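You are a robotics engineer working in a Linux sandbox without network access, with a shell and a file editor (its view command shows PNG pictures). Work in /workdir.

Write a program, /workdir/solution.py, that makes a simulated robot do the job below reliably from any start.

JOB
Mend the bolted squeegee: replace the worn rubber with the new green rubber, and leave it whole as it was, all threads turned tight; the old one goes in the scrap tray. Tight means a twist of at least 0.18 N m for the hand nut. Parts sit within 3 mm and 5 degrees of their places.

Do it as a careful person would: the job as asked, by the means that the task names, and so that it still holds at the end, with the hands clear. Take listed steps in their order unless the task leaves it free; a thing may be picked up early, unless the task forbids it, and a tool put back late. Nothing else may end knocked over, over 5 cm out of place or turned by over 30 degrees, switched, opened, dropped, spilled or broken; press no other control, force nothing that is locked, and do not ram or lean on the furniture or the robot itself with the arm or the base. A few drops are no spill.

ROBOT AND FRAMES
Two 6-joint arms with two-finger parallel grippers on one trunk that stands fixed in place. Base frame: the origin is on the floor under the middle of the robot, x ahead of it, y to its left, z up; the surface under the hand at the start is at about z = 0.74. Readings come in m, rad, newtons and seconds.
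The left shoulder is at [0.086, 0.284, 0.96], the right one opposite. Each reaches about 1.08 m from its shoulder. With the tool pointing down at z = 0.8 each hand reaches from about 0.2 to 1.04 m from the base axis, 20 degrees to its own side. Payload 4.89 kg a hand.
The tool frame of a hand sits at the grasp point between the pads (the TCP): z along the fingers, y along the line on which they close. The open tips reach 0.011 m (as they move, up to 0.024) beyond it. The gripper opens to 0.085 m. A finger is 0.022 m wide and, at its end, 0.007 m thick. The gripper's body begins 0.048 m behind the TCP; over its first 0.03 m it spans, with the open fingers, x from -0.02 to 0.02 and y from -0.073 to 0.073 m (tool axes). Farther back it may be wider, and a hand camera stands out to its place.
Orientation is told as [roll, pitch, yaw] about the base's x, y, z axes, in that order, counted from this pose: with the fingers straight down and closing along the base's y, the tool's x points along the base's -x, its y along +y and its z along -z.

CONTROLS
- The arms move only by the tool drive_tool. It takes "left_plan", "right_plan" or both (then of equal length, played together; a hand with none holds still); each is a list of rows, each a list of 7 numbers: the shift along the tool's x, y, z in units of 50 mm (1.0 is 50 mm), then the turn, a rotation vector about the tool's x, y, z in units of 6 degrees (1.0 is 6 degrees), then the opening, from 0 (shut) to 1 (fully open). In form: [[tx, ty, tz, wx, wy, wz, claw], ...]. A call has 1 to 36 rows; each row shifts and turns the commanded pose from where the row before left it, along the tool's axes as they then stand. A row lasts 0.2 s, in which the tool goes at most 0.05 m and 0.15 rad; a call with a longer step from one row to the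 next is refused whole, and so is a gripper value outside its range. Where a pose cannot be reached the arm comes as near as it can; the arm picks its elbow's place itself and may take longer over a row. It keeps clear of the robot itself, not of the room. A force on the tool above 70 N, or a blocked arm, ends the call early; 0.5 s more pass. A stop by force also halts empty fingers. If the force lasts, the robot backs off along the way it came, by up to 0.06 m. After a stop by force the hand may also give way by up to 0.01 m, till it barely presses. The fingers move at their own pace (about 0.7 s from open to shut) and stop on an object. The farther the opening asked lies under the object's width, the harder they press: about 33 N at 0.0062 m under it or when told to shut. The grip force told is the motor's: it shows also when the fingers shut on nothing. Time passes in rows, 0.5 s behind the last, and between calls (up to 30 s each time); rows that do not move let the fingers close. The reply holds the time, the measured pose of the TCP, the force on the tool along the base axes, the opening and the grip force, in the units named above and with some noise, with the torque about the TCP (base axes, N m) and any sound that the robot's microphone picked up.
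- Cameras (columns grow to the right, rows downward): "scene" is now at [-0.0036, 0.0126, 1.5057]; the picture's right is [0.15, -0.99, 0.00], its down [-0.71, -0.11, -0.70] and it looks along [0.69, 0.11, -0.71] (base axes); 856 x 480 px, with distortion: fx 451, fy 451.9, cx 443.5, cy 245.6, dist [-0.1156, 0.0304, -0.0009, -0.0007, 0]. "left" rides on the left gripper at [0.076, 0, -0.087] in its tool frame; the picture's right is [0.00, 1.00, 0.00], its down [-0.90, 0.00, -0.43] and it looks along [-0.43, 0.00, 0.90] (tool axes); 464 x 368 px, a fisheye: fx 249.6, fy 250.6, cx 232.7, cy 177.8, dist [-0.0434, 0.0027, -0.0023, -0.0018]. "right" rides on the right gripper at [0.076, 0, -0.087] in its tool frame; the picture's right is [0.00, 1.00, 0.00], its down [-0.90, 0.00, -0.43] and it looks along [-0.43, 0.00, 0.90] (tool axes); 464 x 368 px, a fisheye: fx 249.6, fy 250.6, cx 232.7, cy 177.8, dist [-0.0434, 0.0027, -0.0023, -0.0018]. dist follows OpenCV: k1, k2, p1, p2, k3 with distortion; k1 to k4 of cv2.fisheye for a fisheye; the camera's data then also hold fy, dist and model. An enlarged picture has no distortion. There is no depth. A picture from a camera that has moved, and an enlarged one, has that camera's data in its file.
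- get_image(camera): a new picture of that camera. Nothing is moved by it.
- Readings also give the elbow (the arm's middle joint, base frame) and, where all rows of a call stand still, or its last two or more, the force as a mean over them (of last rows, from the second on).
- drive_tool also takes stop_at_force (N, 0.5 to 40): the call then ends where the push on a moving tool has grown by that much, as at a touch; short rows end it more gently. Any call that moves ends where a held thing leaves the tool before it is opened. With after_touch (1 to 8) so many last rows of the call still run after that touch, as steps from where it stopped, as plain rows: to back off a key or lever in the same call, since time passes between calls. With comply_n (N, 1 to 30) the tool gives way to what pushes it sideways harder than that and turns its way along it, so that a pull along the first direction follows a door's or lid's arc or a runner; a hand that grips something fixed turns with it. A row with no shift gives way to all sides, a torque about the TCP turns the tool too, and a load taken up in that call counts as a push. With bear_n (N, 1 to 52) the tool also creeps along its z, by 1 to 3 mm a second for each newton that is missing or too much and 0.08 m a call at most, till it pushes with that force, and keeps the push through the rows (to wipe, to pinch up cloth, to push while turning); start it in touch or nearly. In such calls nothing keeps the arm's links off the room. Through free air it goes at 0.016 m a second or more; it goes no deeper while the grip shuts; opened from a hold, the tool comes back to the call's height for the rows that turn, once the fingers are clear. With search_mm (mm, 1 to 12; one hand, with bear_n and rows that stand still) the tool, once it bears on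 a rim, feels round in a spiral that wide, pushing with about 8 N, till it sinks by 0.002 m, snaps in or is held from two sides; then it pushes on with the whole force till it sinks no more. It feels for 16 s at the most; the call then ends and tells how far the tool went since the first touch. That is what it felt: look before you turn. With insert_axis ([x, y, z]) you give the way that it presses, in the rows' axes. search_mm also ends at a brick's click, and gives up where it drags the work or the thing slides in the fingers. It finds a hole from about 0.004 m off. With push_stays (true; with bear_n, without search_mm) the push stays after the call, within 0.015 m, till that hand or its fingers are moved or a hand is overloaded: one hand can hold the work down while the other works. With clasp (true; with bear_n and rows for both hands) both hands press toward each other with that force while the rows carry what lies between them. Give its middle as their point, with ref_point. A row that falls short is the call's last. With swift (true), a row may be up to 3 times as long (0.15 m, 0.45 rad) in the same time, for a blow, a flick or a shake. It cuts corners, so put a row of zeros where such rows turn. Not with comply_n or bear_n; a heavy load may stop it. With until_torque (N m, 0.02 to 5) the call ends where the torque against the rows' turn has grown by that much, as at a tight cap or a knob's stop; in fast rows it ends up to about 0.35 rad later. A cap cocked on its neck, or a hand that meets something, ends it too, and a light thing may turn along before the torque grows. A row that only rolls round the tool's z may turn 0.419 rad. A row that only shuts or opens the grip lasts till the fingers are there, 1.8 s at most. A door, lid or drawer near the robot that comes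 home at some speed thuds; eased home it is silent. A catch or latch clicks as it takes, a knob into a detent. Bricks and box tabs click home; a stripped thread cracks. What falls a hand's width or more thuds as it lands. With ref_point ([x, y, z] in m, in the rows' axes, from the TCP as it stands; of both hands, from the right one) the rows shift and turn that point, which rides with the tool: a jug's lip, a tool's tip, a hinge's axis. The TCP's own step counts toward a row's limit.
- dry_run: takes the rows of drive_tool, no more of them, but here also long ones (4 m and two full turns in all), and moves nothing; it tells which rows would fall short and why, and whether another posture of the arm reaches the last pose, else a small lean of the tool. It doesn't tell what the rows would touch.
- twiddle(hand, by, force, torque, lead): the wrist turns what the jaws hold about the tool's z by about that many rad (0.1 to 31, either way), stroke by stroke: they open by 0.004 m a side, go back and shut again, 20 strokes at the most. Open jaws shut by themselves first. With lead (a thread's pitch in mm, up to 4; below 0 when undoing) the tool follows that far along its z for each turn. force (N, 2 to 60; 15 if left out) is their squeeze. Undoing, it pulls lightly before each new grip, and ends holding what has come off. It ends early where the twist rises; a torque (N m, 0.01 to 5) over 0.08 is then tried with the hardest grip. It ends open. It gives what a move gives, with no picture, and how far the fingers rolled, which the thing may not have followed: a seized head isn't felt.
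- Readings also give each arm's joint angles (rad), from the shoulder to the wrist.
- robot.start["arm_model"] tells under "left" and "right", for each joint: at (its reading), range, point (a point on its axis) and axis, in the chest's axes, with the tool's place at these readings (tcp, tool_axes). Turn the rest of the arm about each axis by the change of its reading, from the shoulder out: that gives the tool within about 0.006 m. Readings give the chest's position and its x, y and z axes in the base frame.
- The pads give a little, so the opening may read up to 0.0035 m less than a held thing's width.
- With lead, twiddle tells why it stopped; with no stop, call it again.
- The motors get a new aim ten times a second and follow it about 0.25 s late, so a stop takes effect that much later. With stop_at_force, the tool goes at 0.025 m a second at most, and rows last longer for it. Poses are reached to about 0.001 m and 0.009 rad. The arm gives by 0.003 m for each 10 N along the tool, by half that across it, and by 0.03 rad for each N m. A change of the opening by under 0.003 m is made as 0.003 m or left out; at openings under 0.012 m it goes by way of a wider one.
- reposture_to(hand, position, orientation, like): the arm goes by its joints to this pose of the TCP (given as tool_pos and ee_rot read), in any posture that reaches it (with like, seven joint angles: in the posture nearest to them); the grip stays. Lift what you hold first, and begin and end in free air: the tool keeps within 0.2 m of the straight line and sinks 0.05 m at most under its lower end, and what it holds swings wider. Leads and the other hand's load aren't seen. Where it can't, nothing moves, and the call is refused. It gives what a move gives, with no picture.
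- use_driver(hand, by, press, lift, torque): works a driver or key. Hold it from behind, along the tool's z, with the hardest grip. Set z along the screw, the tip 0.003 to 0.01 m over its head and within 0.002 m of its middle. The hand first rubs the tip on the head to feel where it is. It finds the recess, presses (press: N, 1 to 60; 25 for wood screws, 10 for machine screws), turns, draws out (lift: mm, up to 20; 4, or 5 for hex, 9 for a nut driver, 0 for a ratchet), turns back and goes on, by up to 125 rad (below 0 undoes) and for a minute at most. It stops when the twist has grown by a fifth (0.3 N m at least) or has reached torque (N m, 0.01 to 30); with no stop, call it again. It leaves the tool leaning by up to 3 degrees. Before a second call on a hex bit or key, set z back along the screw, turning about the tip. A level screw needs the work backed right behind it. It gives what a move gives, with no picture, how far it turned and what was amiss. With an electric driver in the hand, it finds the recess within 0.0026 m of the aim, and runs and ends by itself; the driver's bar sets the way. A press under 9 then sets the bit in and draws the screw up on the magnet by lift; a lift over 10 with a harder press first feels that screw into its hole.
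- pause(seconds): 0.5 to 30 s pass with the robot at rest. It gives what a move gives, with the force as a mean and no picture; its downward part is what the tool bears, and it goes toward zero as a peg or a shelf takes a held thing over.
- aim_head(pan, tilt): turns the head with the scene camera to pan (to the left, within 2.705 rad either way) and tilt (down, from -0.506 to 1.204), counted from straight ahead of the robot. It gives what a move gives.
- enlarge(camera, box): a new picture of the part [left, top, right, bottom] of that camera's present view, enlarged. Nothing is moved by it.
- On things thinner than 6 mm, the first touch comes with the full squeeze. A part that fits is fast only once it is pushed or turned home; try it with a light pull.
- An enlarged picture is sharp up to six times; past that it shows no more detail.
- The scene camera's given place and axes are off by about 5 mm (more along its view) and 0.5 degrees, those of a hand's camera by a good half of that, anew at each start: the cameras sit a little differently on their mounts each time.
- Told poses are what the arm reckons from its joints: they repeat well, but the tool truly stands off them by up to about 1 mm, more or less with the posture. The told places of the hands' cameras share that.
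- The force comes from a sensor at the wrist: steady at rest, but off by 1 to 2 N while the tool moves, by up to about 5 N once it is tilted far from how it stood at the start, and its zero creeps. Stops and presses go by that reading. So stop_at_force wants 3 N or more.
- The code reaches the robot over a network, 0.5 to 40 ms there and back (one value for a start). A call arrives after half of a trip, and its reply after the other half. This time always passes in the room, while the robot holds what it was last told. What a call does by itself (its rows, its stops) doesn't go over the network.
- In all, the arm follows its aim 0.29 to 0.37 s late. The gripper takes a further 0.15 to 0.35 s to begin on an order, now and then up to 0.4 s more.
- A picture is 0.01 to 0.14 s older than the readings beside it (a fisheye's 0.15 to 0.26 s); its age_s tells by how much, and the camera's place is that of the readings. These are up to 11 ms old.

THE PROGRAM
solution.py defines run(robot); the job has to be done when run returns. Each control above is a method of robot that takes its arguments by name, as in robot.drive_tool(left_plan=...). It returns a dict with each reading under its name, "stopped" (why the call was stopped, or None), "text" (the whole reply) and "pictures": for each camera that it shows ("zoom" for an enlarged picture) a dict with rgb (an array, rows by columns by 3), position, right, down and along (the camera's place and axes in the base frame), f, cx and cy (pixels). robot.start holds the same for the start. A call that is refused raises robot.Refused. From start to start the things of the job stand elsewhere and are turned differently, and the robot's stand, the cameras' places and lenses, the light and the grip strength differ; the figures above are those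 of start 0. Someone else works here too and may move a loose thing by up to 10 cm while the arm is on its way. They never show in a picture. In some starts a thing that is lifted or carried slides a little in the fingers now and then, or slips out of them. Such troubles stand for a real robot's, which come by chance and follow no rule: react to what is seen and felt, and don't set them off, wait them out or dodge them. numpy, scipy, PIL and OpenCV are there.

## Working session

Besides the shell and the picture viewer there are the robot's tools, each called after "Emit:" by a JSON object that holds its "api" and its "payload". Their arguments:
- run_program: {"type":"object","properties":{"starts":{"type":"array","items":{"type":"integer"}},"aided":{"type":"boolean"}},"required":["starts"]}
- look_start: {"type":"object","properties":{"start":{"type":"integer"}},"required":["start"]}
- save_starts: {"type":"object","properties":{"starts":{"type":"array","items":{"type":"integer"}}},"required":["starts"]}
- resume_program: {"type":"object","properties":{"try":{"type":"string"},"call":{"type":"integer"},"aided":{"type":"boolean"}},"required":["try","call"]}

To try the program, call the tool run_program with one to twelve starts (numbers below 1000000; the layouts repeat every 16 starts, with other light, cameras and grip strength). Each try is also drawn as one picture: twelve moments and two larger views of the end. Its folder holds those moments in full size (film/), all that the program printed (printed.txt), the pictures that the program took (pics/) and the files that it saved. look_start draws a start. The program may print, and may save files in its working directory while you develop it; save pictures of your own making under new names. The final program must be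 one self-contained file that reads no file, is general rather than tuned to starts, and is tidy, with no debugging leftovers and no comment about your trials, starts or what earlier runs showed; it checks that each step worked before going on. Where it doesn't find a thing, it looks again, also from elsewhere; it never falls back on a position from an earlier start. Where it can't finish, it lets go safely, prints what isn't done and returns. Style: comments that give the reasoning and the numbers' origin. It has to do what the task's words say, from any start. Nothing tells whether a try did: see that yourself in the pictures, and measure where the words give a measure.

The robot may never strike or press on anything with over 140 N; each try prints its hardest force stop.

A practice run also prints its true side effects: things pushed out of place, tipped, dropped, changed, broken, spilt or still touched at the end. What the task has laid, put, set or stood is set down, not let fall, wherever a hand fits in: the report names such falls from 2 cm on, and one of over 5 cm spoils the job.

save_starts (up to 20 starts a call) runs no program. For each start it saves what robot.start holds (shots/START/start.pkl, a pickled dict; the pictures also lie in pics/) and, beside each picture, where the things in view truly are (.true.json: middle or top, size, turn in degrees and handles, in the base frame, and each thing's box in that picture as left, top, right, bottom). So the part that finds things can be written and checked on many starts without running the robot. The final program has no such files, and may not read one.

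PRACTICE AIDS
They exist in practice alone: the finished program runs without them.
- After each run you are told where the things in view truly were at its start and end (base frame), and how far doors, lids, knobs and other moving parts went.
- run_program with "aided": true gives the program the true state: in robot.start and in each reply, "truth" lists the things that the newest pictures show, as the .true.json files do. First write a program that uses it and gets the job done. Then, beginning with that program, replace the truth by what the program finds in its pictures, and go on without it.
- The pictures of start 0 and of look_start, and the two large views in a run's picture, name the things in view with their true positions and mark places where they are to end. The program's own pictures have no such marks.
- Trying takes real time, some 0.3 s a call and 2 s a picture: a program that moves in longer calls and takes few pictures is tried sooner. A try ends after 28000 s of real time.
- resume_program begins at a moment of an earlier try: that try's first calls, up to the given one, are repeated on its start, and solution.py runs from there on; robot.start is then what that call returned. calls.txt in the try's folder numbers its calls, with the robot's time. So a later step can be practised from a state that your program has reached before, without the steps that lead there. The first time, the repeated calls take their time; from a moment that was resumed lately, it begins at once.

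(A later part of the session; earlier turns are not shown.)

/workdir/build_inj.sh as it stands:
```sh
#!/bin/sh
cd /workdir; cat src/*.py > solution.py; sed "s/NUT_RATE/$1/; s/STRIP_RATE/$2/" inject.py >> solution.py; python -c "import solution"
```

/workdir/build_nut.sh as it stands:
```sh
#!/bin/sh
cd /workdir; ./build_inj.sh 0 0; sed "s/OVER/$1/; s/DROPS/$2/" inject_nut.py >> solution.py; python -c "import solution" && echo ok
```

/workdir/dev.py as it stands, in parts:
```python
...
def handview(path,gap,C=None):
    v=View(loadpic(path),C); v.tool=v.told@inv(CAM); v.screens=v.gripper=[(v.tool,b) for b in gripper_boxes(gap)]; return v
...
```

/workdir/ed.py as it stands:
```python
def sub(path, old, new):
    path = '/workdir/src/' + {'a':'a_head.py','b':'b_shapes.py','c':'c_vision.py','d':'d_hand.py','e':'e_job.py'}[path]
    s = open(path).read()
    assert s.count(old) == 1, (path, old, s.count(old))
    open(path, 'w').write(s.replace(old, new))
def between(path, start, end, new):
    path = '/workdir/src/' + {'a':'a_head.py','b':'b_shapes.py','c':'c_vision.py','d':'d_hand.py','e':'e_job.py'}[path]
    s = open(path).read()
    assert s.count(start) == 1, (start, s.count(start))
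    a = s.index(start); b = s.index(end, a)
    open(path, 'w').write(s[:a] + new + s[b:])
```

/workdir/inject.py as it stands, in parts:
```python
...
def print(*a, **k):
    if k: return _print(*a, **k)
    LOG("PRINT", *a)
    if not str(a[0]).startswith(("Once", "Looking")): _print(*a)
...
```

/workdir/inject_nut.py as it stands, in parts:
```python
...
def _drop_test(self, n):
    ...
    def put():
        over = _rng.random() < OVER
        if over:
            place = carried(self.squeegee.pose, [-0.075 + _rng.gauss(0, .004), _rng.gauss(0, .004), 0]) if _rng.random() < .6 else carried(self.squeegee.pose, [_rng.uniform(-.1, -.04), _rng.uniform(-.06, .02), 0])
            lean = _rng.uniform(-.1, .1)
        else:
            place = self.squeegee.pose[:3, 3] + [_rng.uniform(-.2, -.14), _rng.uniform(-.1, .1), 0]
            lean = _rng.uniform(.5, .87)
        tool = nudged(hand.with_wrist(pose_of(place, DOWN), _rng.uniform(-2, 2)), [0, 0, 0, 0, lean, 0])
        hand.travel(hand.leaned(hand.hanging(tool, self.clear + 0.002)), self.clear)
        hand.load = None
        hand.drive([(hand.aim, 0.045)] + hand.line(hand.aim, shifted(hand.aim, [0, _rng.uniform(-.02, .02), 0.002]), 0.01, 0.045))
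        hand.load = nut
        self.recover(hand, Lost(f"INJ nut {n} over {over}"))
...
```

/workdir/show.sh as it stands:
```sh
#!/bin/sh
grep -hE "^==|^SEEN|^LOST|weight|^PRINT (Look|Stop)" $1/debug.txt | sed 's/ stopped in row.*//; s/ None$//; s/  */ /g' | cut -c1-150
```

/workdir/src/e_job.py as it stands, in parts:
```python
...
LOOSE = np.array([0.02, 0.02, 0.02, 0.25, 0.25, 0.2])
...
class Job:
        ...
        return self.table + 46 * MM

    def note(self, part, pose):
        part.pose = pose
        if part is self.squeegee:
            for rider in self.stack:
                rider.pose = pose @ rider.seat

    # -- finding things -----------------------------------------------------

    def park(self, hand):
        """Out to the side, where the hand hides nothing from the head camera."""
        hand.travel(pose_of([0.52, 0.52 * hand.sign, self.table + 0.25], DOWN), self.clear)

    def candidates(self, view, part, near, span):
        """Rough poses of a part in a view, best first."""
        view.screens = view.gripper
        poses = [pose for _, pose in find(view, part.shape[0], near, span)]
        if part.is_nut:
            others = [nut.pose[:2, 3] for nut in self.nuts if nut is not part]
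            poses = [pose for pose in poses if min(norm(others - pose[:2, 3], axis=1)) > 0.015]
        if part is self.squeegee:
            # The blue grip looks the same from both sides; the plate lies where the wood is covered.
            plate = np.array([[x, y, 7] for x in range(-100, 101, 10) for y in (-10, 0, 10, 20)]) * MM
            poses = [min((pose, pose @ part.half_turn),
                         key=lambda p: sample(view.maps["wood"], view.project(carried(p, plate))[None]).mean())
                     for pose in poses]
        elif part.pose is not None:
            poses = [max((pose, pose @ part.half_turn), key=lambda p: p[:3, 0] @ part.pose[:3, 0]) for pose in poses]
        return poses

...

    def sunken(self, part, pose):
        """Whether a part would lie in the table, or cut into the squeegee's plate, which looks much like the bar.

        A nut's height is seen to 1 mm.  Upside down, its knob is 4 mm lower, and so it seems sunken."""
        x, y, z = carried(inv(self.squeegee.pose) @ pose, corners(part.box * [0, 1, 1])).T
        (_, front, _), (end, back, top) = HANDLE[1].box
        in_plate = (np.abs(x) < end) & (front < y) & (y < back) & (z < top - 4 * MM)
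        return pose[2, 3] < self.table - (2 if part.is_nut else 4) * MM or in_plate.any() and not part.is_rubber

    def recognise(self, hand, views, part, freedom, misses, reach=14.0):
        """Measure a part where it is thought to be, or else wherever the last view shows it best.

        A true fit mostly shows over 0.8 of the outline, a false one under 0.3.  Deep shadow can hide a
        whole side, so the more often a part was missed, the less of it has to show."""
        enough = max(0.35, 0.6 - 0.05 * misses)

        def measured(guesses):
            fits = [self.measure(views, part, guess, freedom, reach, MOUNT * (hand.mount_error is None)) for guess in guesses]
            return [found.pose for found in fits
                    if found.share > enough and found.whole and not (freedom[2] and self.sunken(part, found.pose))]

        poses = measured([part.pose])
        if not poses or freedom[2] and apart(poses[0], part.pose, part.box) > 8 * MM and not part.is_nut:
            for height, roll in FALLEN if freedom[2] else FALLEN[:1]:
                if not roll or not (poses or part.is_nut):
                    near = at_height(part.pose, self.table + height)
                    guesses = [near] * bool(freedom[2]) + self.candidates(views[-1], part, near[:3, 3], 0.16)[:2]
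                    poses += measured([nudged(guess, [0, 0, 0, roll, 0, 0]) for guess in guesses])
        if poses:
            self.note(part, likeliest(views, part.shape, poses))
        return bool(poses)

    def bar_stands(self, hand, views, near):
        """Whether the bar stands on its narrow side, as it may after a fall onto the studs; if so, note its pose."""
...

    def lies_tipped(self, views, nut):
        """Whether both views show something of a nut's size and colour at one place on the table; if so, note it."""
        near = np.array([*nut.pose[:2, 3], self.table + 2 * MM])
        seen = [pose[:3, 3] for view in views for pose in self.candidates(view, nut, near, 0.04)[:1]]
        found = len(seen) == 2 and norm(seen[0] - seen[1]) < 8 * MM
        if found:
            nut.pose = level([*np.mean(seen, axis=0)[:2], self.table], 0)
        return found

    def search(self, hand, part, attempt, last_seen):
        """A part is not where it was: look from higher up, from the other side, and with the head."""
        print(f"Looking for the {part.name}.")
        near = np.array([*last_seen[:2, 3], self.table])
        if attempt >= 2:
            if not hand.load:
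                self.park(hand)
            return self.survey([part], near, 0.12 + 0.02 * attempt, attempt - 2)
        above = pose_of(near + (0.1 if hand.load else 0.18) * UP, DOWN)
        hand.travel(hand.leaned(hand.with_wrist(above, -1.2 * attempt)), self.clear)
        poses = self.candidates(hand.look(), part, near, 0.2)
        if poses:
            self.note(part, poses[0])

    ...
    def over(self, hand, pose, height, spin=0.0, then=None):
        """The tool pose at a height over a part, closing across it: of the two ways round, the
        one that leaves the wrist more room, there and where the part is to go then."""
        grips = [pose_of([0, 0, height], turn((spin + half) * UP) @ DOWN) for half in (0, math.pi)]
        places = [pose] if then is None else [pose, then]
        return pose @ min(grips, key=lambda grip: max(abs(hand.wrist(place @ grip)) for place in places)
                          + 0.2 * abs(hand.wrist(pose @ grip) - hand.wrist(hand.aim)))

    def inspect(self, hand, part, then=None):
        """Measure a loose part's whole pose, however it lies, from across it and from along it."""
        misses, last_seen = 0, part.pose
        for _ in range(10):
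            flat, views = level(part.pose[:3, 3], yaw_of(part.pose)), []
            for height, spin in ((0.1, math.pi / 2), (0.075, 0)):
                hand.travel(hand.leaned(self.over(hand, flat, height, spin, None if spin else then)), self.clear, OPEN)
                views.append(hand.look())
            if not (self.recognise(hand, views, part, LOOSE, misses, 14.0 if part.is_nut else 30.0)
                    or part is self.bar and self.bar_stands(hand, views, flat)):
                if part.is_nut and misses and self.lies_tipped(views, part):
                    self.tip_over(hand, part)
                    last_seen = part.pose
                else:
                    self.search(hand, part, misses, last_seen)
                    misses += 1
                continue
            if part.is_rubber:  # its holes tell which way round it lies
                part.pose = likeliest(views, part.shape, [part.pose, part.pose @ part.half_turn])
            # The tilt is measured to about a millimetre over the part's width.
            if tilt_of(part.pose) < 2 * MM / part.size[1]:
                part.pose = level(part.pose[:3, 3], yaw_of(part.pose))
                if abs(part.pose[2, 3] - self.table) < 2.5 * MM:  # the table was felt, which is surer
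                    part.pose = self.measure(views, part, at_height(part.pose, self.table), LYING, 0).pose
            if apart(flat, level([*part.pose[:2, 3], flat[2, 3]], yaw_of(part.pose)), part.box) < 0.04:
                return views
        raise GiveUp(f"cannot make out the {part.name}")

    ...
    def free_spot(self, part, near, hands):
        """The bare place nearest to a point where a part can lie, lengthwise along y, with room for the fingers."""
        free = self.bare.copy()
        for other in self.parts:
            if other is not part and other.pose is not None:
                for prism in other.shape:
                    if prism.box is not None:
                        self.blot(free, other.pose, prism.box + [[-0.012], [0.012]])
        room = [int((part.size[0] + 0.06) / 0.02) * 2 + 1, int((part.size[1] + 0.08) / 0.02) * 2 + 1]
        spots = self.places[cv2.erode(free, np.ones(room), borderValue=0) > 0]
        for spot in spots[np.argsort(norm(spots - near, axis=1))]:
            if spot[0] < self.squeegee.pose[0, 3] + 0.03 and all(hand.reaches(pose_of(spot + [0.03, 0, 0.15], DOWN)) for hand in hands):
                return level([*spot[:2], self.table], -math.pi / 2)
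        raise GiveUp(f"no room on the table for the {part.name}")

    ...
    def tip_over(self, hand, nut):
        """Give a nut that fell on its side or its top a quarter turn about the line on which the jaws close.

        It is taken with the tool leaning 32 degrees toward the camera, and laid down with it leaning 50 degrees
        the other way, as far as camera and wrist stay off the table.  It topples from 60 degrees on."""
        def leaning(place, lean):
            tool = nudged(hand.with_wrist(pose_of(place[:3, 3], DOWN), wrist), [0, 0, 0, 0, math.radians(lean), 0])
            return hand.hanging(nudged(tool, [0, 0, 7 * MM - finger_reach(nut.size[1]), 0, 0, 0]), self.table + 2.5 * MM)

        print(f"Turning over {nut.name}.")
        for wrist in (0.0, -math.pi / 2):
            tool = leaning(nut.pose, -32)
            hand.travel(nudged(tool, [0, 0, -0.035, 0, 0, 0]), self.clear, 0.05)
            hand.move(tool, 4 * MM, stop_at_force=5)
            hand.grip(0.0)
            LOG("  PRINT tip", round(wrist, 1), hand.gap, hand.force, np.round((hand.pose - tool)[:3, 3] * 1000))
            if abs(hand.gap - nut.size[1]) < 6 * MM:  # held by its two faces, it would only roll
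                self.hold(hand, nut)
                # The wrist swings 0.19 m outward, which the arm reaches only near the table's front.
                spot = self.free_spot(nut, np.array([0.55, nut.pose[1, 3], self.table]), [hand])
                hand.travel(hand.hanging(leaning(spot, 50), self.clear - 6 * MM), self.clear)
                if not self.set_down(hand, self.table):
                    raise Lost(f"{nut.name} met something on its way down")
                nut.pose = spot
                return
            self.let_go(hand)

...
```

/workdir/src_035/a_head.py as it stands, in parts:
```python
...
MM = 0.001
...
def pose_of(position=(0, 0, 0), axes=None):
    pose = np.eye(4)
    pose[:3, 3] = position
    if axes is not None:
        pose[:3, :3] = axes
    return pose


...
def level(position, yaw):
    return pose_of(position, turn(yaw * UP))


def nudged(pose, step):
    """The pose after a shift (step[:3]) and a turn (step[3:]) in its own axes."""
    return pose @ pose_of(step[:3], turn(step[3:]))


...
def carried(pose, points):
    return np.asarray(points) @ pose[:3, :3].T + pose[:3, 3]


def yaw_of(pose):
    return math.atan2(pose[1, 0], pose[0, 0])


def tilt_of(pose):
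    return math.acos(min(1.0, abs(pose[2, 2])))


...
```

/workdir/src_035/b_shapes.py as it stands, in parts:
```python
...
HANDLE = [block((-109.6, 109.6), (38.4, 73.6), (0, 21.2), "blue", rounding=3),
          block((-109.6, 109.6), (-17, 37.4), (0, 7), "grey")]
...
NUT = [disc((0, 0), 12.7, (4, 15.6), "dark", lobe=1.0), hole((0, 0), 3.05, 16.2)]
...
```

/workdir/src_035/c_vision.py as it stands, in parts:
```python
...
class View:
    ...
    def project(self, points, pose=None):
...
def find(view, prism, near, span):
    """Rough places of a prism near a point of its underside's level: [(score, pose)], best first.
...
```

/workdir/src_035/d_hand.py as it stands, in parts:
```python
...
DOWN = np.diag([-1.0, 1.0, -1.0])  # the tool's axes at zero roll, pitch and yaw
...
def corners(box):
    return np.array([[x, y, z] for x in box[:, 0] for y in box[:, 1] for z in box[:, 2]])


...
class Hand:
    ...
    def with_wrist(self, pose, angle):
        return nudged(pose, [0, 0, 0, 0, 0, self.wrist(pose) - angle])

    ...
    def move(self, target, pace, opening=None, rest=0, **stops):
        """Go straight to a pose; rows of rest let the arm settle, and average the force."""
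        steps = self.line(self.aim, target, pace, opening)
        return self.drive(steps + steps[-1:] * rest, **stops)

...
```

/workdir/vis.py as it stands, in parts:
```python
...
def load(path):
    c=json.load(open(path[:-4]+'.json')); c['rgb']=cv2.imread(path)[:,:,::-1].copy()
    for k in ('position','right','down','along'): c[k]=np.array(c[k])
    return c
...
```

```bash
cd /workdir && for s in 0 1 12; do echo "--- $s"; grep -hE "^==|^SEEN|^LOST|PRINT" runs/037_start$s/debug.txt | grep -v "Once more" | sed 's/ stopped in row.*//; s/ None$//; s/  */ /g; s/hand nut 1/nut/; s/the fingers//' | cut -c1-130 | sed -n 3,48p; done
```

```text
--- 0
== drop 0 152.0
SEEN ? True [([86, -168, 8], 0)]
SEEN nut rel [ 86. -167. 0.] 1 pitch 0 roll 0 | off [-0.1 0.8 -0. ] true tilt 0 fit 15
LOST INJ nut 0 over False 182.9 [0.51 0.13 0.82] 
== drop 1 186.5
SEEN ? False [([144, -234, 8], 180)]
PRINT Looking for the nut.
SEEN ? False [([144, -234, 8], 180)]
PRINT Looking for the nut.
SEEN ? False [([144, -234, 8], 180)]
PRINT Turning over nut.
 PRINT tip 0.0 0.0264 [-0.6 0.86 1.4 ] [ 0. -0. 1.]
SEEN ? False [([66, -162, 13], 90)]
PRINT Turning over nut.
 PRINT tip 0.0 0.0256 [-0.32 0.39 1.76] [ 0. -0. 0.]
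SEEN ? True [([67, -158, 8], 0)]
SEEN nut rel [ 67. -158. 0.] 80 pitch 0 roll 0 | off [-0. 0.7 -0. ] true tilt 0 fit 58
LOST INJ nut 1 over False 317.6 [0.55 0.04 0.82] 
== drop 2 320.6
SEEN ? False [([277, -45, 8], 180)]
PRINT Looking for the nut.
SEEN ? False [([277, -45, 8], 180)]
PRINT Turning over nut.
 PRINT tip 0.0 0.0259 [-0.71 0.54 1.44] [1. 1. 2.]
SEEN ? True [([231, -2, 13], 90)]
SEEN nut rel [233. -9. 3.] 28 pitch -9 roll -30 | off [ 2.1 -1.8 2.7] true tilt 90 fit 80
LOST  did not close on the nut 399.0 [ 0.54 -0.04 0.77] 
SEEN ? True [([243, 2, 13], 90)]
SEEN nut rel [247. -3. 2.] 23 pitch 9 roll -32 | off [ 1.7 -0.2 3.8] true tilt 90 fit 81
LOST  did not close on the nut 426.9 [ 0.53 -0.06 0.77] 
SEEN ? False [([246, -3, 13], 90)]
PRINT Looking for the nut.
SEEN ? False [([246, -3, 13], 90)]
PRINT Looking for the nut.
SEEN ? False [([246, -3, 13], 90)]
PRINT Looking for the nut.
SEEN ? True [([246, -3, 13], 90)]
SEEN nut rel [250. -8. 2.] -41 pitch 33 roll -1 | off [ 2.2 -0.7 4.2] true tilt 90 fit 118
LOST the nut was laid flat, to be taken squarely 531.6 [ 0.43 -0.06 0.8 ] 
SEEN ? False [([300, -52, 13], 90)]
PRINT Looking for the nut.
SEEN ? False [([300, -52, 13], 90)]
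PRINT Looking for the nut.
SEEN ? False [([300, -52, 13], 90)]
PRINT Looking for the nut.
SEEN ? True [([300, -52, 13], 90)]
--- 1
== drop 0 151.3
SEEN ? True [([-52, -188, 8], 0)]
SEEN nut rel [ -51. -187. 0.] 2 pitch 0 roll 0 | off [-0.8 0.9 0.1] true tilt 0 fit 12
LOST INJ nut 0 over False 182.1 [0.72 0.21 0.82] 
== drop 1 185.0
SEEN ? True []
SEEN ? False []
PRINT Looking for the nut.
SEEN ? False []
PRINT Looking for the nut.
SEEN ? False []
PRINT Looking for the nut.
SEEN ? False []
PRINT Turning over nut.
 PRINT tip 0.0 0.0255 [-0.26 -0.22 -1.23] [-0. 0. 1.]
SEEN ? True [([58, -328, 13], 90)]
SEEN nut rel [ 60. -337. 5.] 13 pitch -3 roll -43 | off [3.8 1.1 2.4] true tilt 90 fit 60
LOST  did not close on the nut 308.9 [0.54 0.21 0.77] 
SEEN ? True [([60, -337, 13], 90)]
SEEN nut rel [ 60. -342. 1.] 6 pitch -8 roll -28 | off [1.1 0. 5. ] true tilt 90 fit 61
LOST the nut was laid flat, to be taken squarely 356.4 [0.5 0.16 0.8 ] 
SEEN ? False [([116, -333, 13], 90)]
PRINT Looking for the nut.
SEEN ? False [([116, -333, 13], 90)]
PRINT Looking for the nut.
SEEN ? True [([116, -333, 13], 90)]
SEEN nut rel [ 117. -337. 5.] -101 pitch 8 roll -4 | off [ 3.7 1. -0.1] true tilt 90 fit 87
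LOST the nut was laid flat, to be taken squarely 431.9 [0.52 0.1 0.8 ] 
SEEN ? True [([173, -324, 13], 90)]
SEEN nut rel [ 179. -326. 3.] -88 pitch 3 roll 19 | off [2.4 2.7 2.4] true tilt 90 fit 98
LOST the nut was laid flat, to be taken squarely 473.9 [0.53 0.01 0.8 ] 
SEEN ? False [([256, -307, 13], 90)]
PRINT Looking for the nut.
SEEN ? False [([256, -307, 13], 90)]
PRINT Looking for the nut.
SEEN ? True [([256, -307, 13], 90)]
SEEN ? True [([256, -307, 13], 90)]
SEEN nut rel [ 250. -296. 4.] -140 pitch -15 roll -50 | off [-6.2 -1.7 3.9] true tilt 90 fit 126
LOST  met something beside the nut 534.9 [0.55 0.02 0.78]
SEEN ? True [([257, -307, 13], 90)]
SEEN nut rel [ 258. -294. 7.] -160 pitch -24 roll -47 | off [-6.8 2.2 2.1] true tilt 90 fit 127
LOST  did not close on the nut 562.3 [0.55 0.01 0.78] 
SEEN ? True [([242, -314, 13], 90)]
SEEN nut rel [ 243. -303. 6.] -162 pitch -23 roll -39 | off [-4.9 2. 1.6] true tilt 90 fit 128
LOST  did not close on the nut 591.1 [0.54 0.03 0.78] 
SEEN ? True [([239, -305, 13], 90)]
--- 12
== drop 0 152.5
SEEN ? True [([-172, -79, 8], 0)]
SEEN nut rel [-172. -80. 0.] 1 pitch 0 roll 0 | off [ 0.2 0.7 -0.2] true tilt 0 fit 13
LOST INJ nut 0 over False 179.8 [0.64 0.09 0.82] 
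== drop 1 182.6
SEEN ? True [([-152, -83, 13], 90)]
SEEN ? True [([-152, -83, 13], 90)]
SEEN ? True [([-152, -83, 13], 90)]
SEEN nut rel [-146. -71. 7.] 169 pitch -18 roll -47 | off [-6.1 -2.8 1.3] true tilt 90 fit 34
LOST  did not close on the nut 228.0 [0.67 0.14 0.78] 
SEEN ? True [([-151, -71, 13], 90)]
SEEN nut rel [-149. -60. 5.] -175 pitch -12 roll -46 | off [-4.4 -3.6 2. ] true tilt 90 fit 35
LOST  did not close on the nut 256.5 [0.67 0.15 0.78] 
SEEN ? True [([-154, -62, 13], 90)]
SEEN nut rel [-157. -52. 5.] -148 pitch -14 roll -41 | off [-1.7 -4.6 1.8] true tilt 90 fit 36
LOST  did not close on the nut 286.6 [0.67 0.16 0.77] 
SEEN ? True [([-161, -64, 13], 90)]
SEEN nut rel [-157. -63. 1.] -110 pitch -8 roll 23 | off [-1.3 -0.5 4.5] true tilt 90 fit 42
LOST  did not close on the nut 315.6 [0.66 0.15 0.77] 
SEEN ? True [([-157, -63, 13], 90)]
SEEN nut rel [-166. -61. 4.] -126 pitch 23 roll -27 | off [ 2.1 -2.9 2.8] true tilt 90 fit 49
LOST  did not close on the nut 347.3 [0.66 0.16 0.77] 
SEEN ? True [([-164, -65, 13], 90)]
SEEN nut rel [-171. -66. 3.] -123 pitch 17 roll -21 | off [ 2.4 -1.7 2.4] true tilt 90 fit 50
PRINT Stop! 379.6
LOST the nut slipped out of  379.6 [0.58 0.17 0.82]
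SEEN ? False []
PRINT Looking for the nut.
SEEN ? False []
PRINT Looking for the nut.
SEEN ? False []
PRINT Looking for the nut.
SEEN nut rel [-389. -200. 0.] -142 pitch 0 roll 0 | no truth fit 69
PRINT Stopped: cannot find the nut.
PRINT Not done: drop 1; drop 2; drop 3; drop 4; drop 5; drop 6.
```

```bash
cd /workdir && for s in 0 1; do echo "--- $s"; grep -hE "^==|^SEEN nut|^SEEN hand|^LOST|PRINT (St|Tu)|weight" runs/037_start$s/debug.txt | sed 's/ stopped in row.*//; s/ None$//; s/  */ /g; s/hand nut 1/nut/; s/the fingers//; s/was laid flat.*squarely/flat/; s/ attempt.*//' | cut -c1-120 | awk '/^==/{print} /SEEN/{s=$0} /weight/{if ($3>1.2) print s "\n" $0} /Stop/{print}' | head -24; done; grep -c . runs/037_start0/debug.txt
```

```text
--- 0
== look round 0.0
== take off nut 50.7
== drop 0 152.0
== drop 1 186.5
== drop 2 320.6
SEEN nut rel [348. 10. 2.] -76 pitch -31 roll -15 | off [-2. 1.3 4.6] true tilt 90 fit 193
 weight nut 2.07 gap 0.0259
== drop 3 835.4
PRINT Stop! 1058.8
== drop 4 1219.7
PRINT Stop! 1286.1
SEEN nut rel [83. 7. 22.] -15 pitch -21 roll 9 | off [-1.4 1.1 3.7] true tilt 0 fit 541
 weight nut 5.42 gap 0.0256
SEEN nut rel [83. 10. 23.] -15 pitch -25 roll 6 | off [-1.8 1.2 2.7] true tilt 0 fit 543
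 weight nut 2.64 gap 0.0259
PRINT Stopped: no room on the table for the nut.
--- 1
== look round 0.0
== take off nut 49.7
== drop 0 151.3
== drop 1 185.0
SEEN nut rel [ 60. -342. 1.] 6 pitch -8 roll -28 | off [1.1 0. 5. ] true tilt 90 fit 61
 weight nut 1.45 gap 0.0245
== drop 2 823.0
== drop 3 856.5
== drop 4 970.3
PRINT Stop! 1033.5
SEEN nut rel [66. 6. 16.] 173 pitch -37 roll 44 | off [ -7.8 -11. 13.5] true tilt 0 fit 271
 weight nut 6.94 gap 0.0248
PRINT Stop! 1127.3
SEEN nut rel [95. 3. 25.] 110 pitch 0 roll 0 | off [-0.2 1.1 0.3] true tilt 0 fit 283
 weight nut 6.5 gap 0.0265
SEEN nut rel [96. 2. 25.] 111 pitch 0 roll 0 | off [0.1 0.1 0.4] true tilt 0 fit 285
 weight nut 7.93 gap 0.0258
SEEN nut rel [96. 3. 25.] 115 pitch 0 roll 0 | off [-0.6 0.3 0.5] true tilt 0 fit 287
 weight nut 7.25 gap 0.0258
SEEN nut rel [95. 4. 25.] 113 pitch 0 roll 0 | off [-0.1 1.1 0.5] true tilt 0 fit 289
 weight nut 6.43 gap 0.0255
SEEN nut rel [95. 4. 25.] 112 pitch 0 roll 0 | off [-0.2 0.5 0.3] true tilt 0 fit 291
 weight nut 6.25 gap 0.0258
SEEN nut rel [95. 3. 25.] 110 pitch 0 roll 0 | off [-0.1 0.6 0.5] true tilt 0 fit 293
854
```

View /workdir/runs/037_start0/film.png

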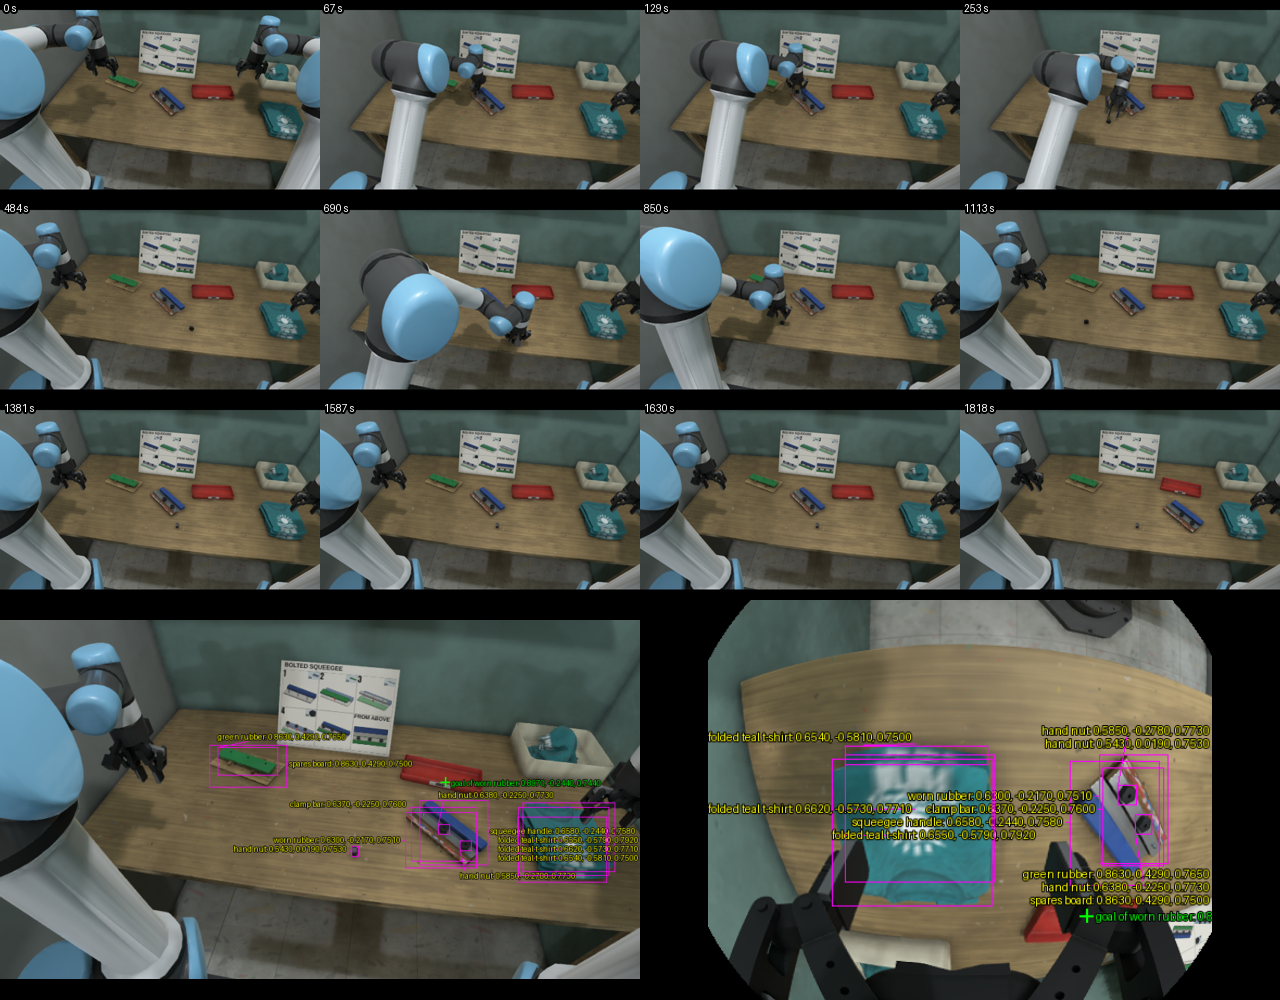

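```bash
cd /workdir && cat dev.py | head -50; ls runs/037_start0/pics | sed -n '20,30p' | tr '\n' ' '; ls runs/037_start0/pics | wc -l; grep -nE "^SEEN \?" runs/037_start0/debug.txt | sed -n 9,12p; awk '/^SEEN \?/{n++} n==9' runs/037_start0/debug.txt | cut -c1-100 | tail -12
```

```text
import json,cv2,numpy as np,glob,os
_src=''.join(open('/workdir/src/'+f).read() for f in sorted(os.listdir('/workdir/src')) if f.endswith('.py'))
exec(compile(_src,'solution','exec'))
np.set_printoptions(precision=2,suppress=True,linewidth=200)
def loadpic(path):
    c=json.load(open(path[:-4]+'.json')); c['rgb']=cv2.imread(path)[:,:,::-1].copy(); return c
_al=unit(np.array([-0.4306,0,0.9025])); CAM=pose_of([0.0763,0,-0.0867],np.array([[0,1,0],np.cross(_al,[0,1,0]),_al]).T)
def handview(path,gap,C=None):
    v=View(loadpic(path),C); v.tool=v.told@inv(CAM); v.screens=v.gripper=[(v.tool,b) for b in gripper_boxes(gap)]; return v
def placed(shape,shift):
    s=np.array(shift)*MM
    return [p._replace(points=p.points+s[:2],bottom=p.bottom+s[2],top=p.top+s[2],box=None if p.box is None else p.box+s) for p in shape]
def overlay(v,items,k=3,crop=None):
    im=cv2.resize(v.lens['rgb'][:,:,::-1],None,fx=k,fy=k,interpolation=cv2.INTER_CUBIC)
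    for shape,pose in items:
        px=edges(v,shape,pose).pixels
        for q in px: cv2.circle(im,(int(round((q[0]+.5)*k*16-8)),int(round((q[1]+.5)*k*16-8))),16,(0,255,255),-1,cv2.LINE_AA,4)
    return im

def DEBUG(*a,**k): pass
def LOG(*a): pass
029_left.png 032_left.json 032_left.png 034_left.json 034_left.png 037_left.json 037_left.png 039_left.json 039_left.png 042_left.json 042_left.png 426
122:SEEN ? True [([231, -2, 13], 90)]
133:SEEN ? True [([243, 2, 13], 90)]
153:SEEN ? False [([246, -3, 13], 90)]
165:SEEN ? False [([246, -3, 13], 90)]
SEEN ? True [([231, -2, 13], 90)]
SEEN hand nut 1 rel [233.  -9.   3.] 28 pitch -9 roll -30 | off [ 2.1 -1.8  2.7] true tilt 90 fit 80
  close 35 35.2 [ 0.2  -0.02  0.03]
  close 31 31.2 [0.19 0.02 0.03]
  close 27 27.2 [0.22 0.01 0.04]
  close 23 23.7 [0.24 0.   0.04]
  close 19 19.5 [ 0.26 -0.05  0.02]
  close 15 15.7 [ 0.26 -0.02  0.02]
PRINT Once more: the fingers did not close on the hand nut 1.
LOST the fingers did not close on the hand nut 1 399.0 [ 0.54 -0.04  0.77] 
  fit81 hand nut 1 n2 share 0.62  [534.03 -59.18 742.7 ] yaw -111.44 tilt 34.0
```

```bash
cd /workdir && cat > t24.py <<'EOF'
from dev import *
import re,sys
# every pair of inspect pictures of a nut on its side or top: where the colour search puts it
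tiles=[]
for run in ('037_start0','037_start1'):
    calls=[l.split() for l in open(f'runs/{run}/calls.txt')]
    pics=sorted(glob.glob(f'runs/{run}/pics/*_left.png'),key=lambda p:int(os.path.basename(p).split('_')[0]))
    cams=[json.load(open(p[:-4]+'.json')) for p in pics]
    for k in range(len(pics)-1):
        va,vb=[np.array(c['position']) for c in cams[k:k+2]]
        if abs(va[2]-0.93)<0.008 and abs(vb[2]-0.905)<0.008:
            views=[handview(p,0.085) for p in pics[k:k+2]]
            near=np.array([*views[1].tool[:2,3],0.742])
            f=[find(v,NUT[0],near,0.04)[:1] for v in views]
            n=os.path.basename(pics[k])[:4]
            if all(f):
                d=norm(f[0][0][1][:3,3]-f[1][0][1][:3,3])*1000
                print(run[-1],n,'%.2f %.2f d %.1f'%(f[0][0][0],f[1][0][0],d),end=' | ')
            else: print(run[-1],n,[round(x[0][0],2) if x else None for x in f],end=' | ')
            if run.endswith('0') and 230<int(n.strip('_'))<330 and len(tiles)<12:
                for v in views:
                    c=v.project(near[None]+[0,0,0.01])[0].astype(int)
                    im=v.lens['rgb'][c[1]-40:c[1]+40,c[0]-40:c[0]+40,::-1]
                    m=(v.maps['dark'][c[1]-40:c[1]+40,c[0]-40:c[0]+40]*255).astype(np.uint8)
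                    tiles.append(cv2.resize(np.vstack([im,cv2.cvtColor(m,cv2.COLOR_GRAY2BGR)]),None,fx=2.5,fy=2.5,interpolation=cv2.INTER_CUBIC))
    print()
cv2.imwrite('tmp/m.png',np.vstack([np.hstack(tiles[:6]),np.hstack(tiles[6:12])]))
EOF
python t24.py
```

```text
0 027_ 0.70 0.46 d 4.7 | 0 037_ 0.43 0.34 d 3.4 | 0 103_ 0.82 0.85 d 4.7 | 0 133_ [np.float64(0.33), None] | 0 144_ 0.79 0.82 d 3.4 | 0 165_ 0.51 0.40 d 8.1 | 0 185_ 0.82 0.59 d 4.7 | 0 214_ 0.76 0.80 d 3.4 | 0 235_ 0.44 0.40 d 8.7 | 0 255_ 0.53 0.44 d 7.5 | 0 275_ 0.48 0.48 d 6.7 | 0 285_ 0.72 0.72 d 22.3 | 0 297_ [None, None] | 0 310_ 0.44 0.55 d 5.4 | 0 338_ 0.46 0.66 d 7.5 | 0 349_ [None, None] | 0 359_ [None, None] | 0 372_ 0.43 0.55 d 6.4 | 0 379_ 0.57 0.51 d 7.5 | 0 398_ 0.61 0.55 d 6.2 | 0 408_ [None, None] | 0 426_ 0.48 0.61 d 7.5 | 0 451_ 0.51 0.66 d 7.5 | 0 481_ 0.76 0.85 d 4.2 | 0 508_ 0.79 0.83 d 4.7 | 0 552_ 0.44 0.57 d 7.5 | 0 572_ 0.45 0.55 d 7.5 | 0 582_ [np.float64(0.35), None] | 0 593_ 0.39 0.57 d 6.7 | 0 612_ 0.45 0.51 d 8.5 | 0 631_ 0.46 0.42 d 8.7 | 0 641_ [np.float64(0.29), None] | 0 651_ 0.38 0.56 d 8.5 | 0 672_ 0.46 0.50 d 8.7 | 0 682_ [np.float64(0.27), None] | 0 692_ 0.24 0.54 d 8.5 | 0 704_ [None, np.float64(0.54)] | 0 723_ 0.37 0.60 d 7.6 | 0 733_ [np.float64(0.24), None] | 0 744_ [None, None] | 0 751_ 0.44 0.61 d 7.5 | 0 775_ 0.52 0.55 d 7.5 | 0 785_ 0.50 0.57 d 7.5 | 0 824_ [None, None] | 0 834_ 0.67 0.50 d 19.6 | 0 845_ [None, None] | 0 857_ [None, None] | 0 868_ 0.53 0.76 d 60.5 | 0 882_ 0.35 0.41 d 16.2 | 0 892_ [None, np.float64(0.62)] | 0 902_ [None, None] | 0 913_ 0.52 0.76 d 60.5 | 0 931_ [None, np.float64(0.47)] | 0 942_ 0.52 0.76 d 61.6 | 0 976_ [None, None] | 0 986_ [None, None] | 0 998_ 0.52 0.75 d 60.5 | 0 1009 0.23 0.46 d 78.6 | 0 1021 0.52 0.76 d 60.5 | 0 1028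 [None, np.float64(0.32)] | 0 1055 0.67 0.50 d 20.8 | 
1 023_ 0.81 0.51 d 4.7 | 1 033_ 0.51 0.55 d 6.4 | 1 099_ 0.77 0.81 d 5.4 | 1 126_ 0.78 0.76 d 8.7 | 1 137_ 0.67 0.68 d 13.8 | 1 148_ 0.63 0.55 d 13.8 | 1 161_ 0.79 0.81 d 7.6 | 1 181_ 0.52 0.43 d 7.5 | 1 202_ 0.54 0.47 d 8.1 | 1 231_ 0.63 0.50 d 6.7 | 1 242_ [None, None] | 1 253_ 0.47 0.68 d 6.2 | 1 279_ 0.43 0.64 d 6.7 | 1 306_ 0.44 0.63 d 4.7 | 1 316_ [None, None] | 1 327_ [None, None] | 1 347_ 0.51 0.49 d 6.0 | 1 366_ 0.52 0.48 d 6.2 | 1 385_ 0.66 0.47 d 6.2 | 1 405_ 0.50 0.57 d 5.4 | 1 415_ [None, None] | 1 426_ [None, None] | 1 437_ 0.59 0.61 d 5.4 | 1 458_ 0.54 0.67 d 6.0 | 1 470_ 0.46 0.64 d 4.7 | 1 483_ 0.49 0.63 d 6.2 | 1 509_ 0.79 0.83 d 7.6 | 1 553_ 0.69 0.78 d 7.6 | 1 572_ 0.50 0.42 d 5.4 | 1 591_ 0.78 0.81 d 7.6 | 1 625_ 0.68 0.81 d 7.6 | 1 661_ 0.57 0.48 d 13.6 | 1 671_ 0.54 0.41 d 13.4 | 1 683_ 0.63 0.69 d 14.2 | 
```

View /workdir/tmp/m.png

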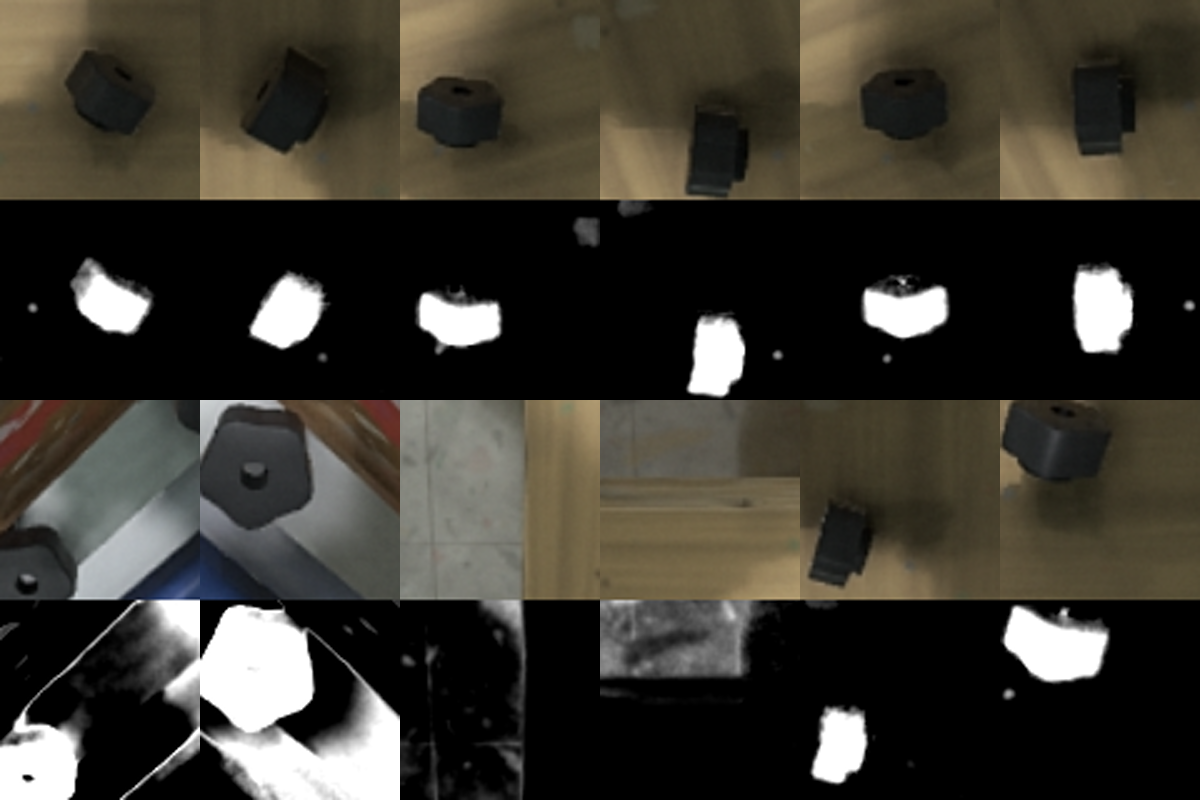

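```bash
cd /workdir && python - <<'EOF'
from ed import *
between('e', '''        view.screens = view.gripper
        poses = [pose for _, pose in find(view, part.shape[0], near, span)]''', '''        if part is self.squeegee:
            # The blue grip''', '''        # The other nuts are blanked out, with 8 mm to spare for the head camera's errors.
        view.screens = view.gripper + [(nut.pose, nut.box + [[-8 * MM], [8 * MM]]) for nut in self.other_nuts(part)]
        poses = [pose for _, pose in find(view, part.shape[0], near, span)]
''')
sub('e', '''    # -- finding things ---''', '''    def other_nuts(self, part):
        """The parts that look just like this one."""
        return [nut for nut in self.nuts if part.is_nut and nut is not part]

    # -- finding things ---''')
between('e', '    def sunken(self, part, pose):', '    def recognise(', '''    def impossible(self, part, pose):
        """Whether a part would lie in the table, in another nut, or in the squeegee's plate, which looks much like the bar.

        A nut's height is seen to 1 mm.  Upside down, its knob is 4 mm lower, so that it seems to lie in the table."""
        x, y, z = carried(inv(self.squeegee.pose) @ pose, corners(part.box * [0, 1, 1])).T
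        (_, front, _), (end, back, top) = HANDLE[1].box
        in_plate = np.any((np.abs(x) < end) & (front < y) & (y < back) & (z < top - 4 * MM)) and not part.is_rubber
        in_nut = any(norm((nut.pose - pose)[:2, 3]) < 0.8 * nut.size[0] for nut in self.other_nuts(part))
        return in_plate or in_nut or pose[2, 3] < self.table - (2 if part.is_nut else 4) * MM

''')
sub('e', 'self.sunken(part, found.pose)', 'self.impossible(part, found.pose)')
between('e', '    def lies_tipped(self', '    def search(', '''    def lies_tipped(self, views, nut):
        """Whether both views show something of a nut's size and colour at one place on the table; if so, note it."""
        near = np.array([*nut.pose[:2, 3], self.table + 0.01])  # its dark top is seen about 10 mm over its middle
        seen = [pose[:3, 3] for view in views for pose in self.candidates(view, nut, near, 0.04)[:1]]
        found = len(seen) == 2 and norm(seen[0] - seen[1]) < 7 * MM
        if found:
            nut.pose = level([*np.mean(seen, axis=0)[:2], self.table], 0)
        return found

''')
between('e', '            if not (self.recognise(hand, views, part, LOOSE', '            if part.is_rubber:  # its holes', '''            found = (self.recognise(hand, views, part, LOOSE, misses, 14.0 if part.is_nut else 30.0)
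                     or part is self.bar and self.bar_stands(hand, views, flat))
            lies_level = found and tilt_of(part.pose) < 2 * MM / part.size[1]  # good to about a millimetre over its width
            if part.is_nut and not lies_level and self.lies_tipped(views, part):  # on its side it may pass for tilted
                self.tip_over(hand, part)
                last_seen = part.pose
                continue
            if not found:
                self.search(hand, part, misses, last_seen)
                misses += 1
                continue
''')
sub('e', '''            # The tilt is measured to about a millimetre over the part's width.
            if tilt_of(part.pose) < 2 * MM / part.size[1]:
''', '''            if lies_level:
''')
sub('e', '''            tool = nudged(hand.with_wrist(pose_of(place[:3, 3], DOWN), wrist), [0, 0, 0, 0, math.radians(lean), 0])
''', '''            tool = self.over(hand, level(place[:3, 3], yaw_of(self.squeegee.pose)), 0.0, spin)
            tool = nudged(tool, [0, 0, 0, 0, math.radians(lean), 0])
''')
sub('e', '''        for wrist in (0.0, -math.pi / 2):
''', '''        for spin in (math.pi / 2, 0.0):  # closing along the squeegee first, in case it lies beside that
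''')
sub('e', 'round(wrist, 1)', 'round(spin, 1)')
sub('e', "self.clear, 0.05)\n            hand.move(tool, 4 * MM", "self.clear, 0.045)\n            hand.move(tool, 4 * MM")
EOF
sed -i 's/_rng.uniform(-.2, -.14)/_rng.uniform(-.17, -.13)/' inject_nut.py; ./build_nut.sh 0 6
```

```text
ok
```

Emit:
{"api": "run_program", "payload": {"starts": [0,1,12], "aided": true}}

```text
start 0: the program ran to its end; ended at 857 s after 448 calls; force stops 0; side effects: none; picture: runs/038_start0/film.png
truly, at the start (base frame, m): squeegee handle middle [0.73, 0.096, 0.758], turned -135.0 degrees; green rubber middle [0.863, 0.429, 0.765], turned -108.0 degrees; clamp bar middle [0.71, 0.116, 0.76], turned -135.0 degrees; hand nut middle [0.762, 0.169, 0.773], turned -135.0 degrees; hand nut middle [0.71, 0.116, 0.773], turned -135.0 degrees; hand nut middle [0.657, 0.063, 0.773], turned -135.0 degrees; worn rubber middle [0.702, 0.124, 0.751], turned -135.0 degrees; scrap tray top [0.841, -0.184, 0.744], turned -84.0 degrees; scrap tray middle [0.841, -0.184, 0.755], turned -84.0 degrees; folded teal t-shirt middle [0.655, -0.579, 0.792], turned -90.0 degrees; folded teal t-shirt middle [0.662, -0.573, 0.771], turned -89.0 degrees; folded teal t-shirt middle [0.654, -0.581, 0.75], turned -91.0 degrees; spares board middle [0.863, 0.429, 0.75], turned -108.0 degrees
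truly, at the end (base frame, m): 
Turning over hand nut 1.
Turning over hand nut 1.
Turning over hand nut 1.
Turning over hand nut 1.
Turning over hand nut 1.
Turning over hand nut 1.
Turning over hand nut 1.
Turning over hand nut 1.
Turning over hand nut 1.
Turning over hand nut 1.
Turning over hand nut 1.
Turning over hand nut 1.
The squeegee is mended.

start 1: the program ran to its end; ended at 354 s after 195 calls; force stops 0; side effects: none; picture: runs/038_start1/film.png
truly, at the start (base frame, m): squeegee handle middle [0.904, 0.218, 0.758], turned -98.0 degrees; green rubber middle [0.911, 0.569, 0.765], turned -123.0 degrees; clamp bar middle [0.876, 0.222, 0.76], turned -98.0 degrees; hand nut middle [0.886, 0.297, 0.773], turned -98.0 degrees; hand nut middle [0.876, 0.222, 0.773], turned -98.0 degrees; hand nut middle [0.866, 0.148, 0.773], turned -98.0 degrees; worn rubber middle [0.865, 0.224, 0.751], turned -98.0 degrees; scrap tray top [0.97, -0.127, 0.744], turned -90.0 degrees; spares board middle [0.911, 0.569, 0.75], turned -123.0 degrees; scrap tray middle [0.97, -0.127, 0.755], turned -90.0 degrees
truly, at the end (base frame, m): squeegee handle middle [0.905, 0.22, 0.758], turned -98.0 degrees; green rubber middle [0.911, 0.569, 0.765], turned -123.0 degrees; clamp bar middle [0.877, 0.224, 0.76], turned -98.0 degrees; hand nut middle [0.85, 0.662, 0.753], turned 54.0 degrees; hand nut middle [0.877, 0.224, 0.773], turned -98.0 degrees; hand nut middle [0.867, 0.15, 0.773], turned -98.0 degrees; worn rubber middle [0.866, 0.226, 0.751], turned -98.0 degrees; scrap tray top [0.97, -0.127, 0.744], turned -90.0 degrees; folded teal t-shirt middle [0.755, -0.529, 0.792], turned -90.0 degrees; folded teal t-shirt middle [0.762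, -0.523, 0.771], turned -89.0 degrees; folded teal t-shirt middle [0.754, -0.531, 0.75], turned -91.0 degrees
Turning over hand nut 1.
Turning over hand nut 1.
Stopped: cannot find the hand nut 1.
Not done: drop 2; drop 3; drop 4; drop 5.

start 12: the program ran to its end; ended at 966 s after 506 calls; force stops 0; side effects: none; picture: runs/038_start12/film.png
truly, at the start (base frame, m): squeegee handle middle [0.842, 0.129, 0.758], turned -38.0 degrees; green rubber middle [0.891, 0.414, 0.765], turned -103.0 degrees; clamp bar middle [0.825, 0.106, 0.76], turned -38.0 degrees; hand nut middle [0.765, 0.152, 0.773], turned -38.0 degrees; hand nut middle [0.825, 0.106, 0.773], turned -38.0 degrees; hand nut middle [0.884, 0.06, 0.773], turned -38.0 degrees; worn rubber middle [0.818, 0.097, 0.751], turned -38.0 degrees; scrap tray top [0.9, -0.208, 0.744], turned -96.0 degrees; scrap tray middle [0.9, -0.208, 0.755], turned -96.0 degrees; spares board middle [0.891, 0.414, 0.75], turned -103.0 degrees
truly, at the end (base frame, m): squeegee handle middle [0.842, 0.129, 0.758], turned -38.0 degrees; green rubber middle [0.891, 0.414, 0.765], turned -103.0 degrees; clamp bar middle [0.824, 0.106, 0.76], turned -38.0 degrees; hand nut middle [0.604, 0.192, 0.748], turned 43.0 degrees; hand nut middle [0.824, 0.106, 0.773], turned -38.0 degrees; hand nut middle [0.884, 0.06, 0.773], turned -38.0 degrees; worn rubber middle [0.818, 0.098, 0.751], turned -38.0 degrees; scrap tray top [0.9, -0.208, 0.744], turned -96.0 degrees; folded teal t-shirt middle [0.655, -0.629, 0.792], turned -90.0 degrees; folded teal t-shirt middle [0.662, -0.623, 0.771], turned -89.0 degrees; folded teal t-shirt middle [0.654, -0.631, 0.75], turned -91.0 degrees; spares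 board middle [0.891, 0.414, 0.75], turned -103.0 degrees; squeegee leaflet middle [1.09, 0.1, 0.873], turned -90.0 degrees; scrap tray middle [0.9, -0.208, 0.755], turned -96.0 degrees
Turning over hand nut 1.
Turning over hand nut 1.
Turning over hand nut 1.
Turning over hand nut 1.
Turning over hand nut 1.
Turning over hand nut 1.
Turning over hand nut 1.
Turning over hand nut 1.
Turning over hand nut 1.
Turning over hand nut 1.
Turning over hand nut 1.
Turning over hand nut 1.
Turning over hand nut 1.
Turning over hand nut 1.
The squeegee is mended.
```

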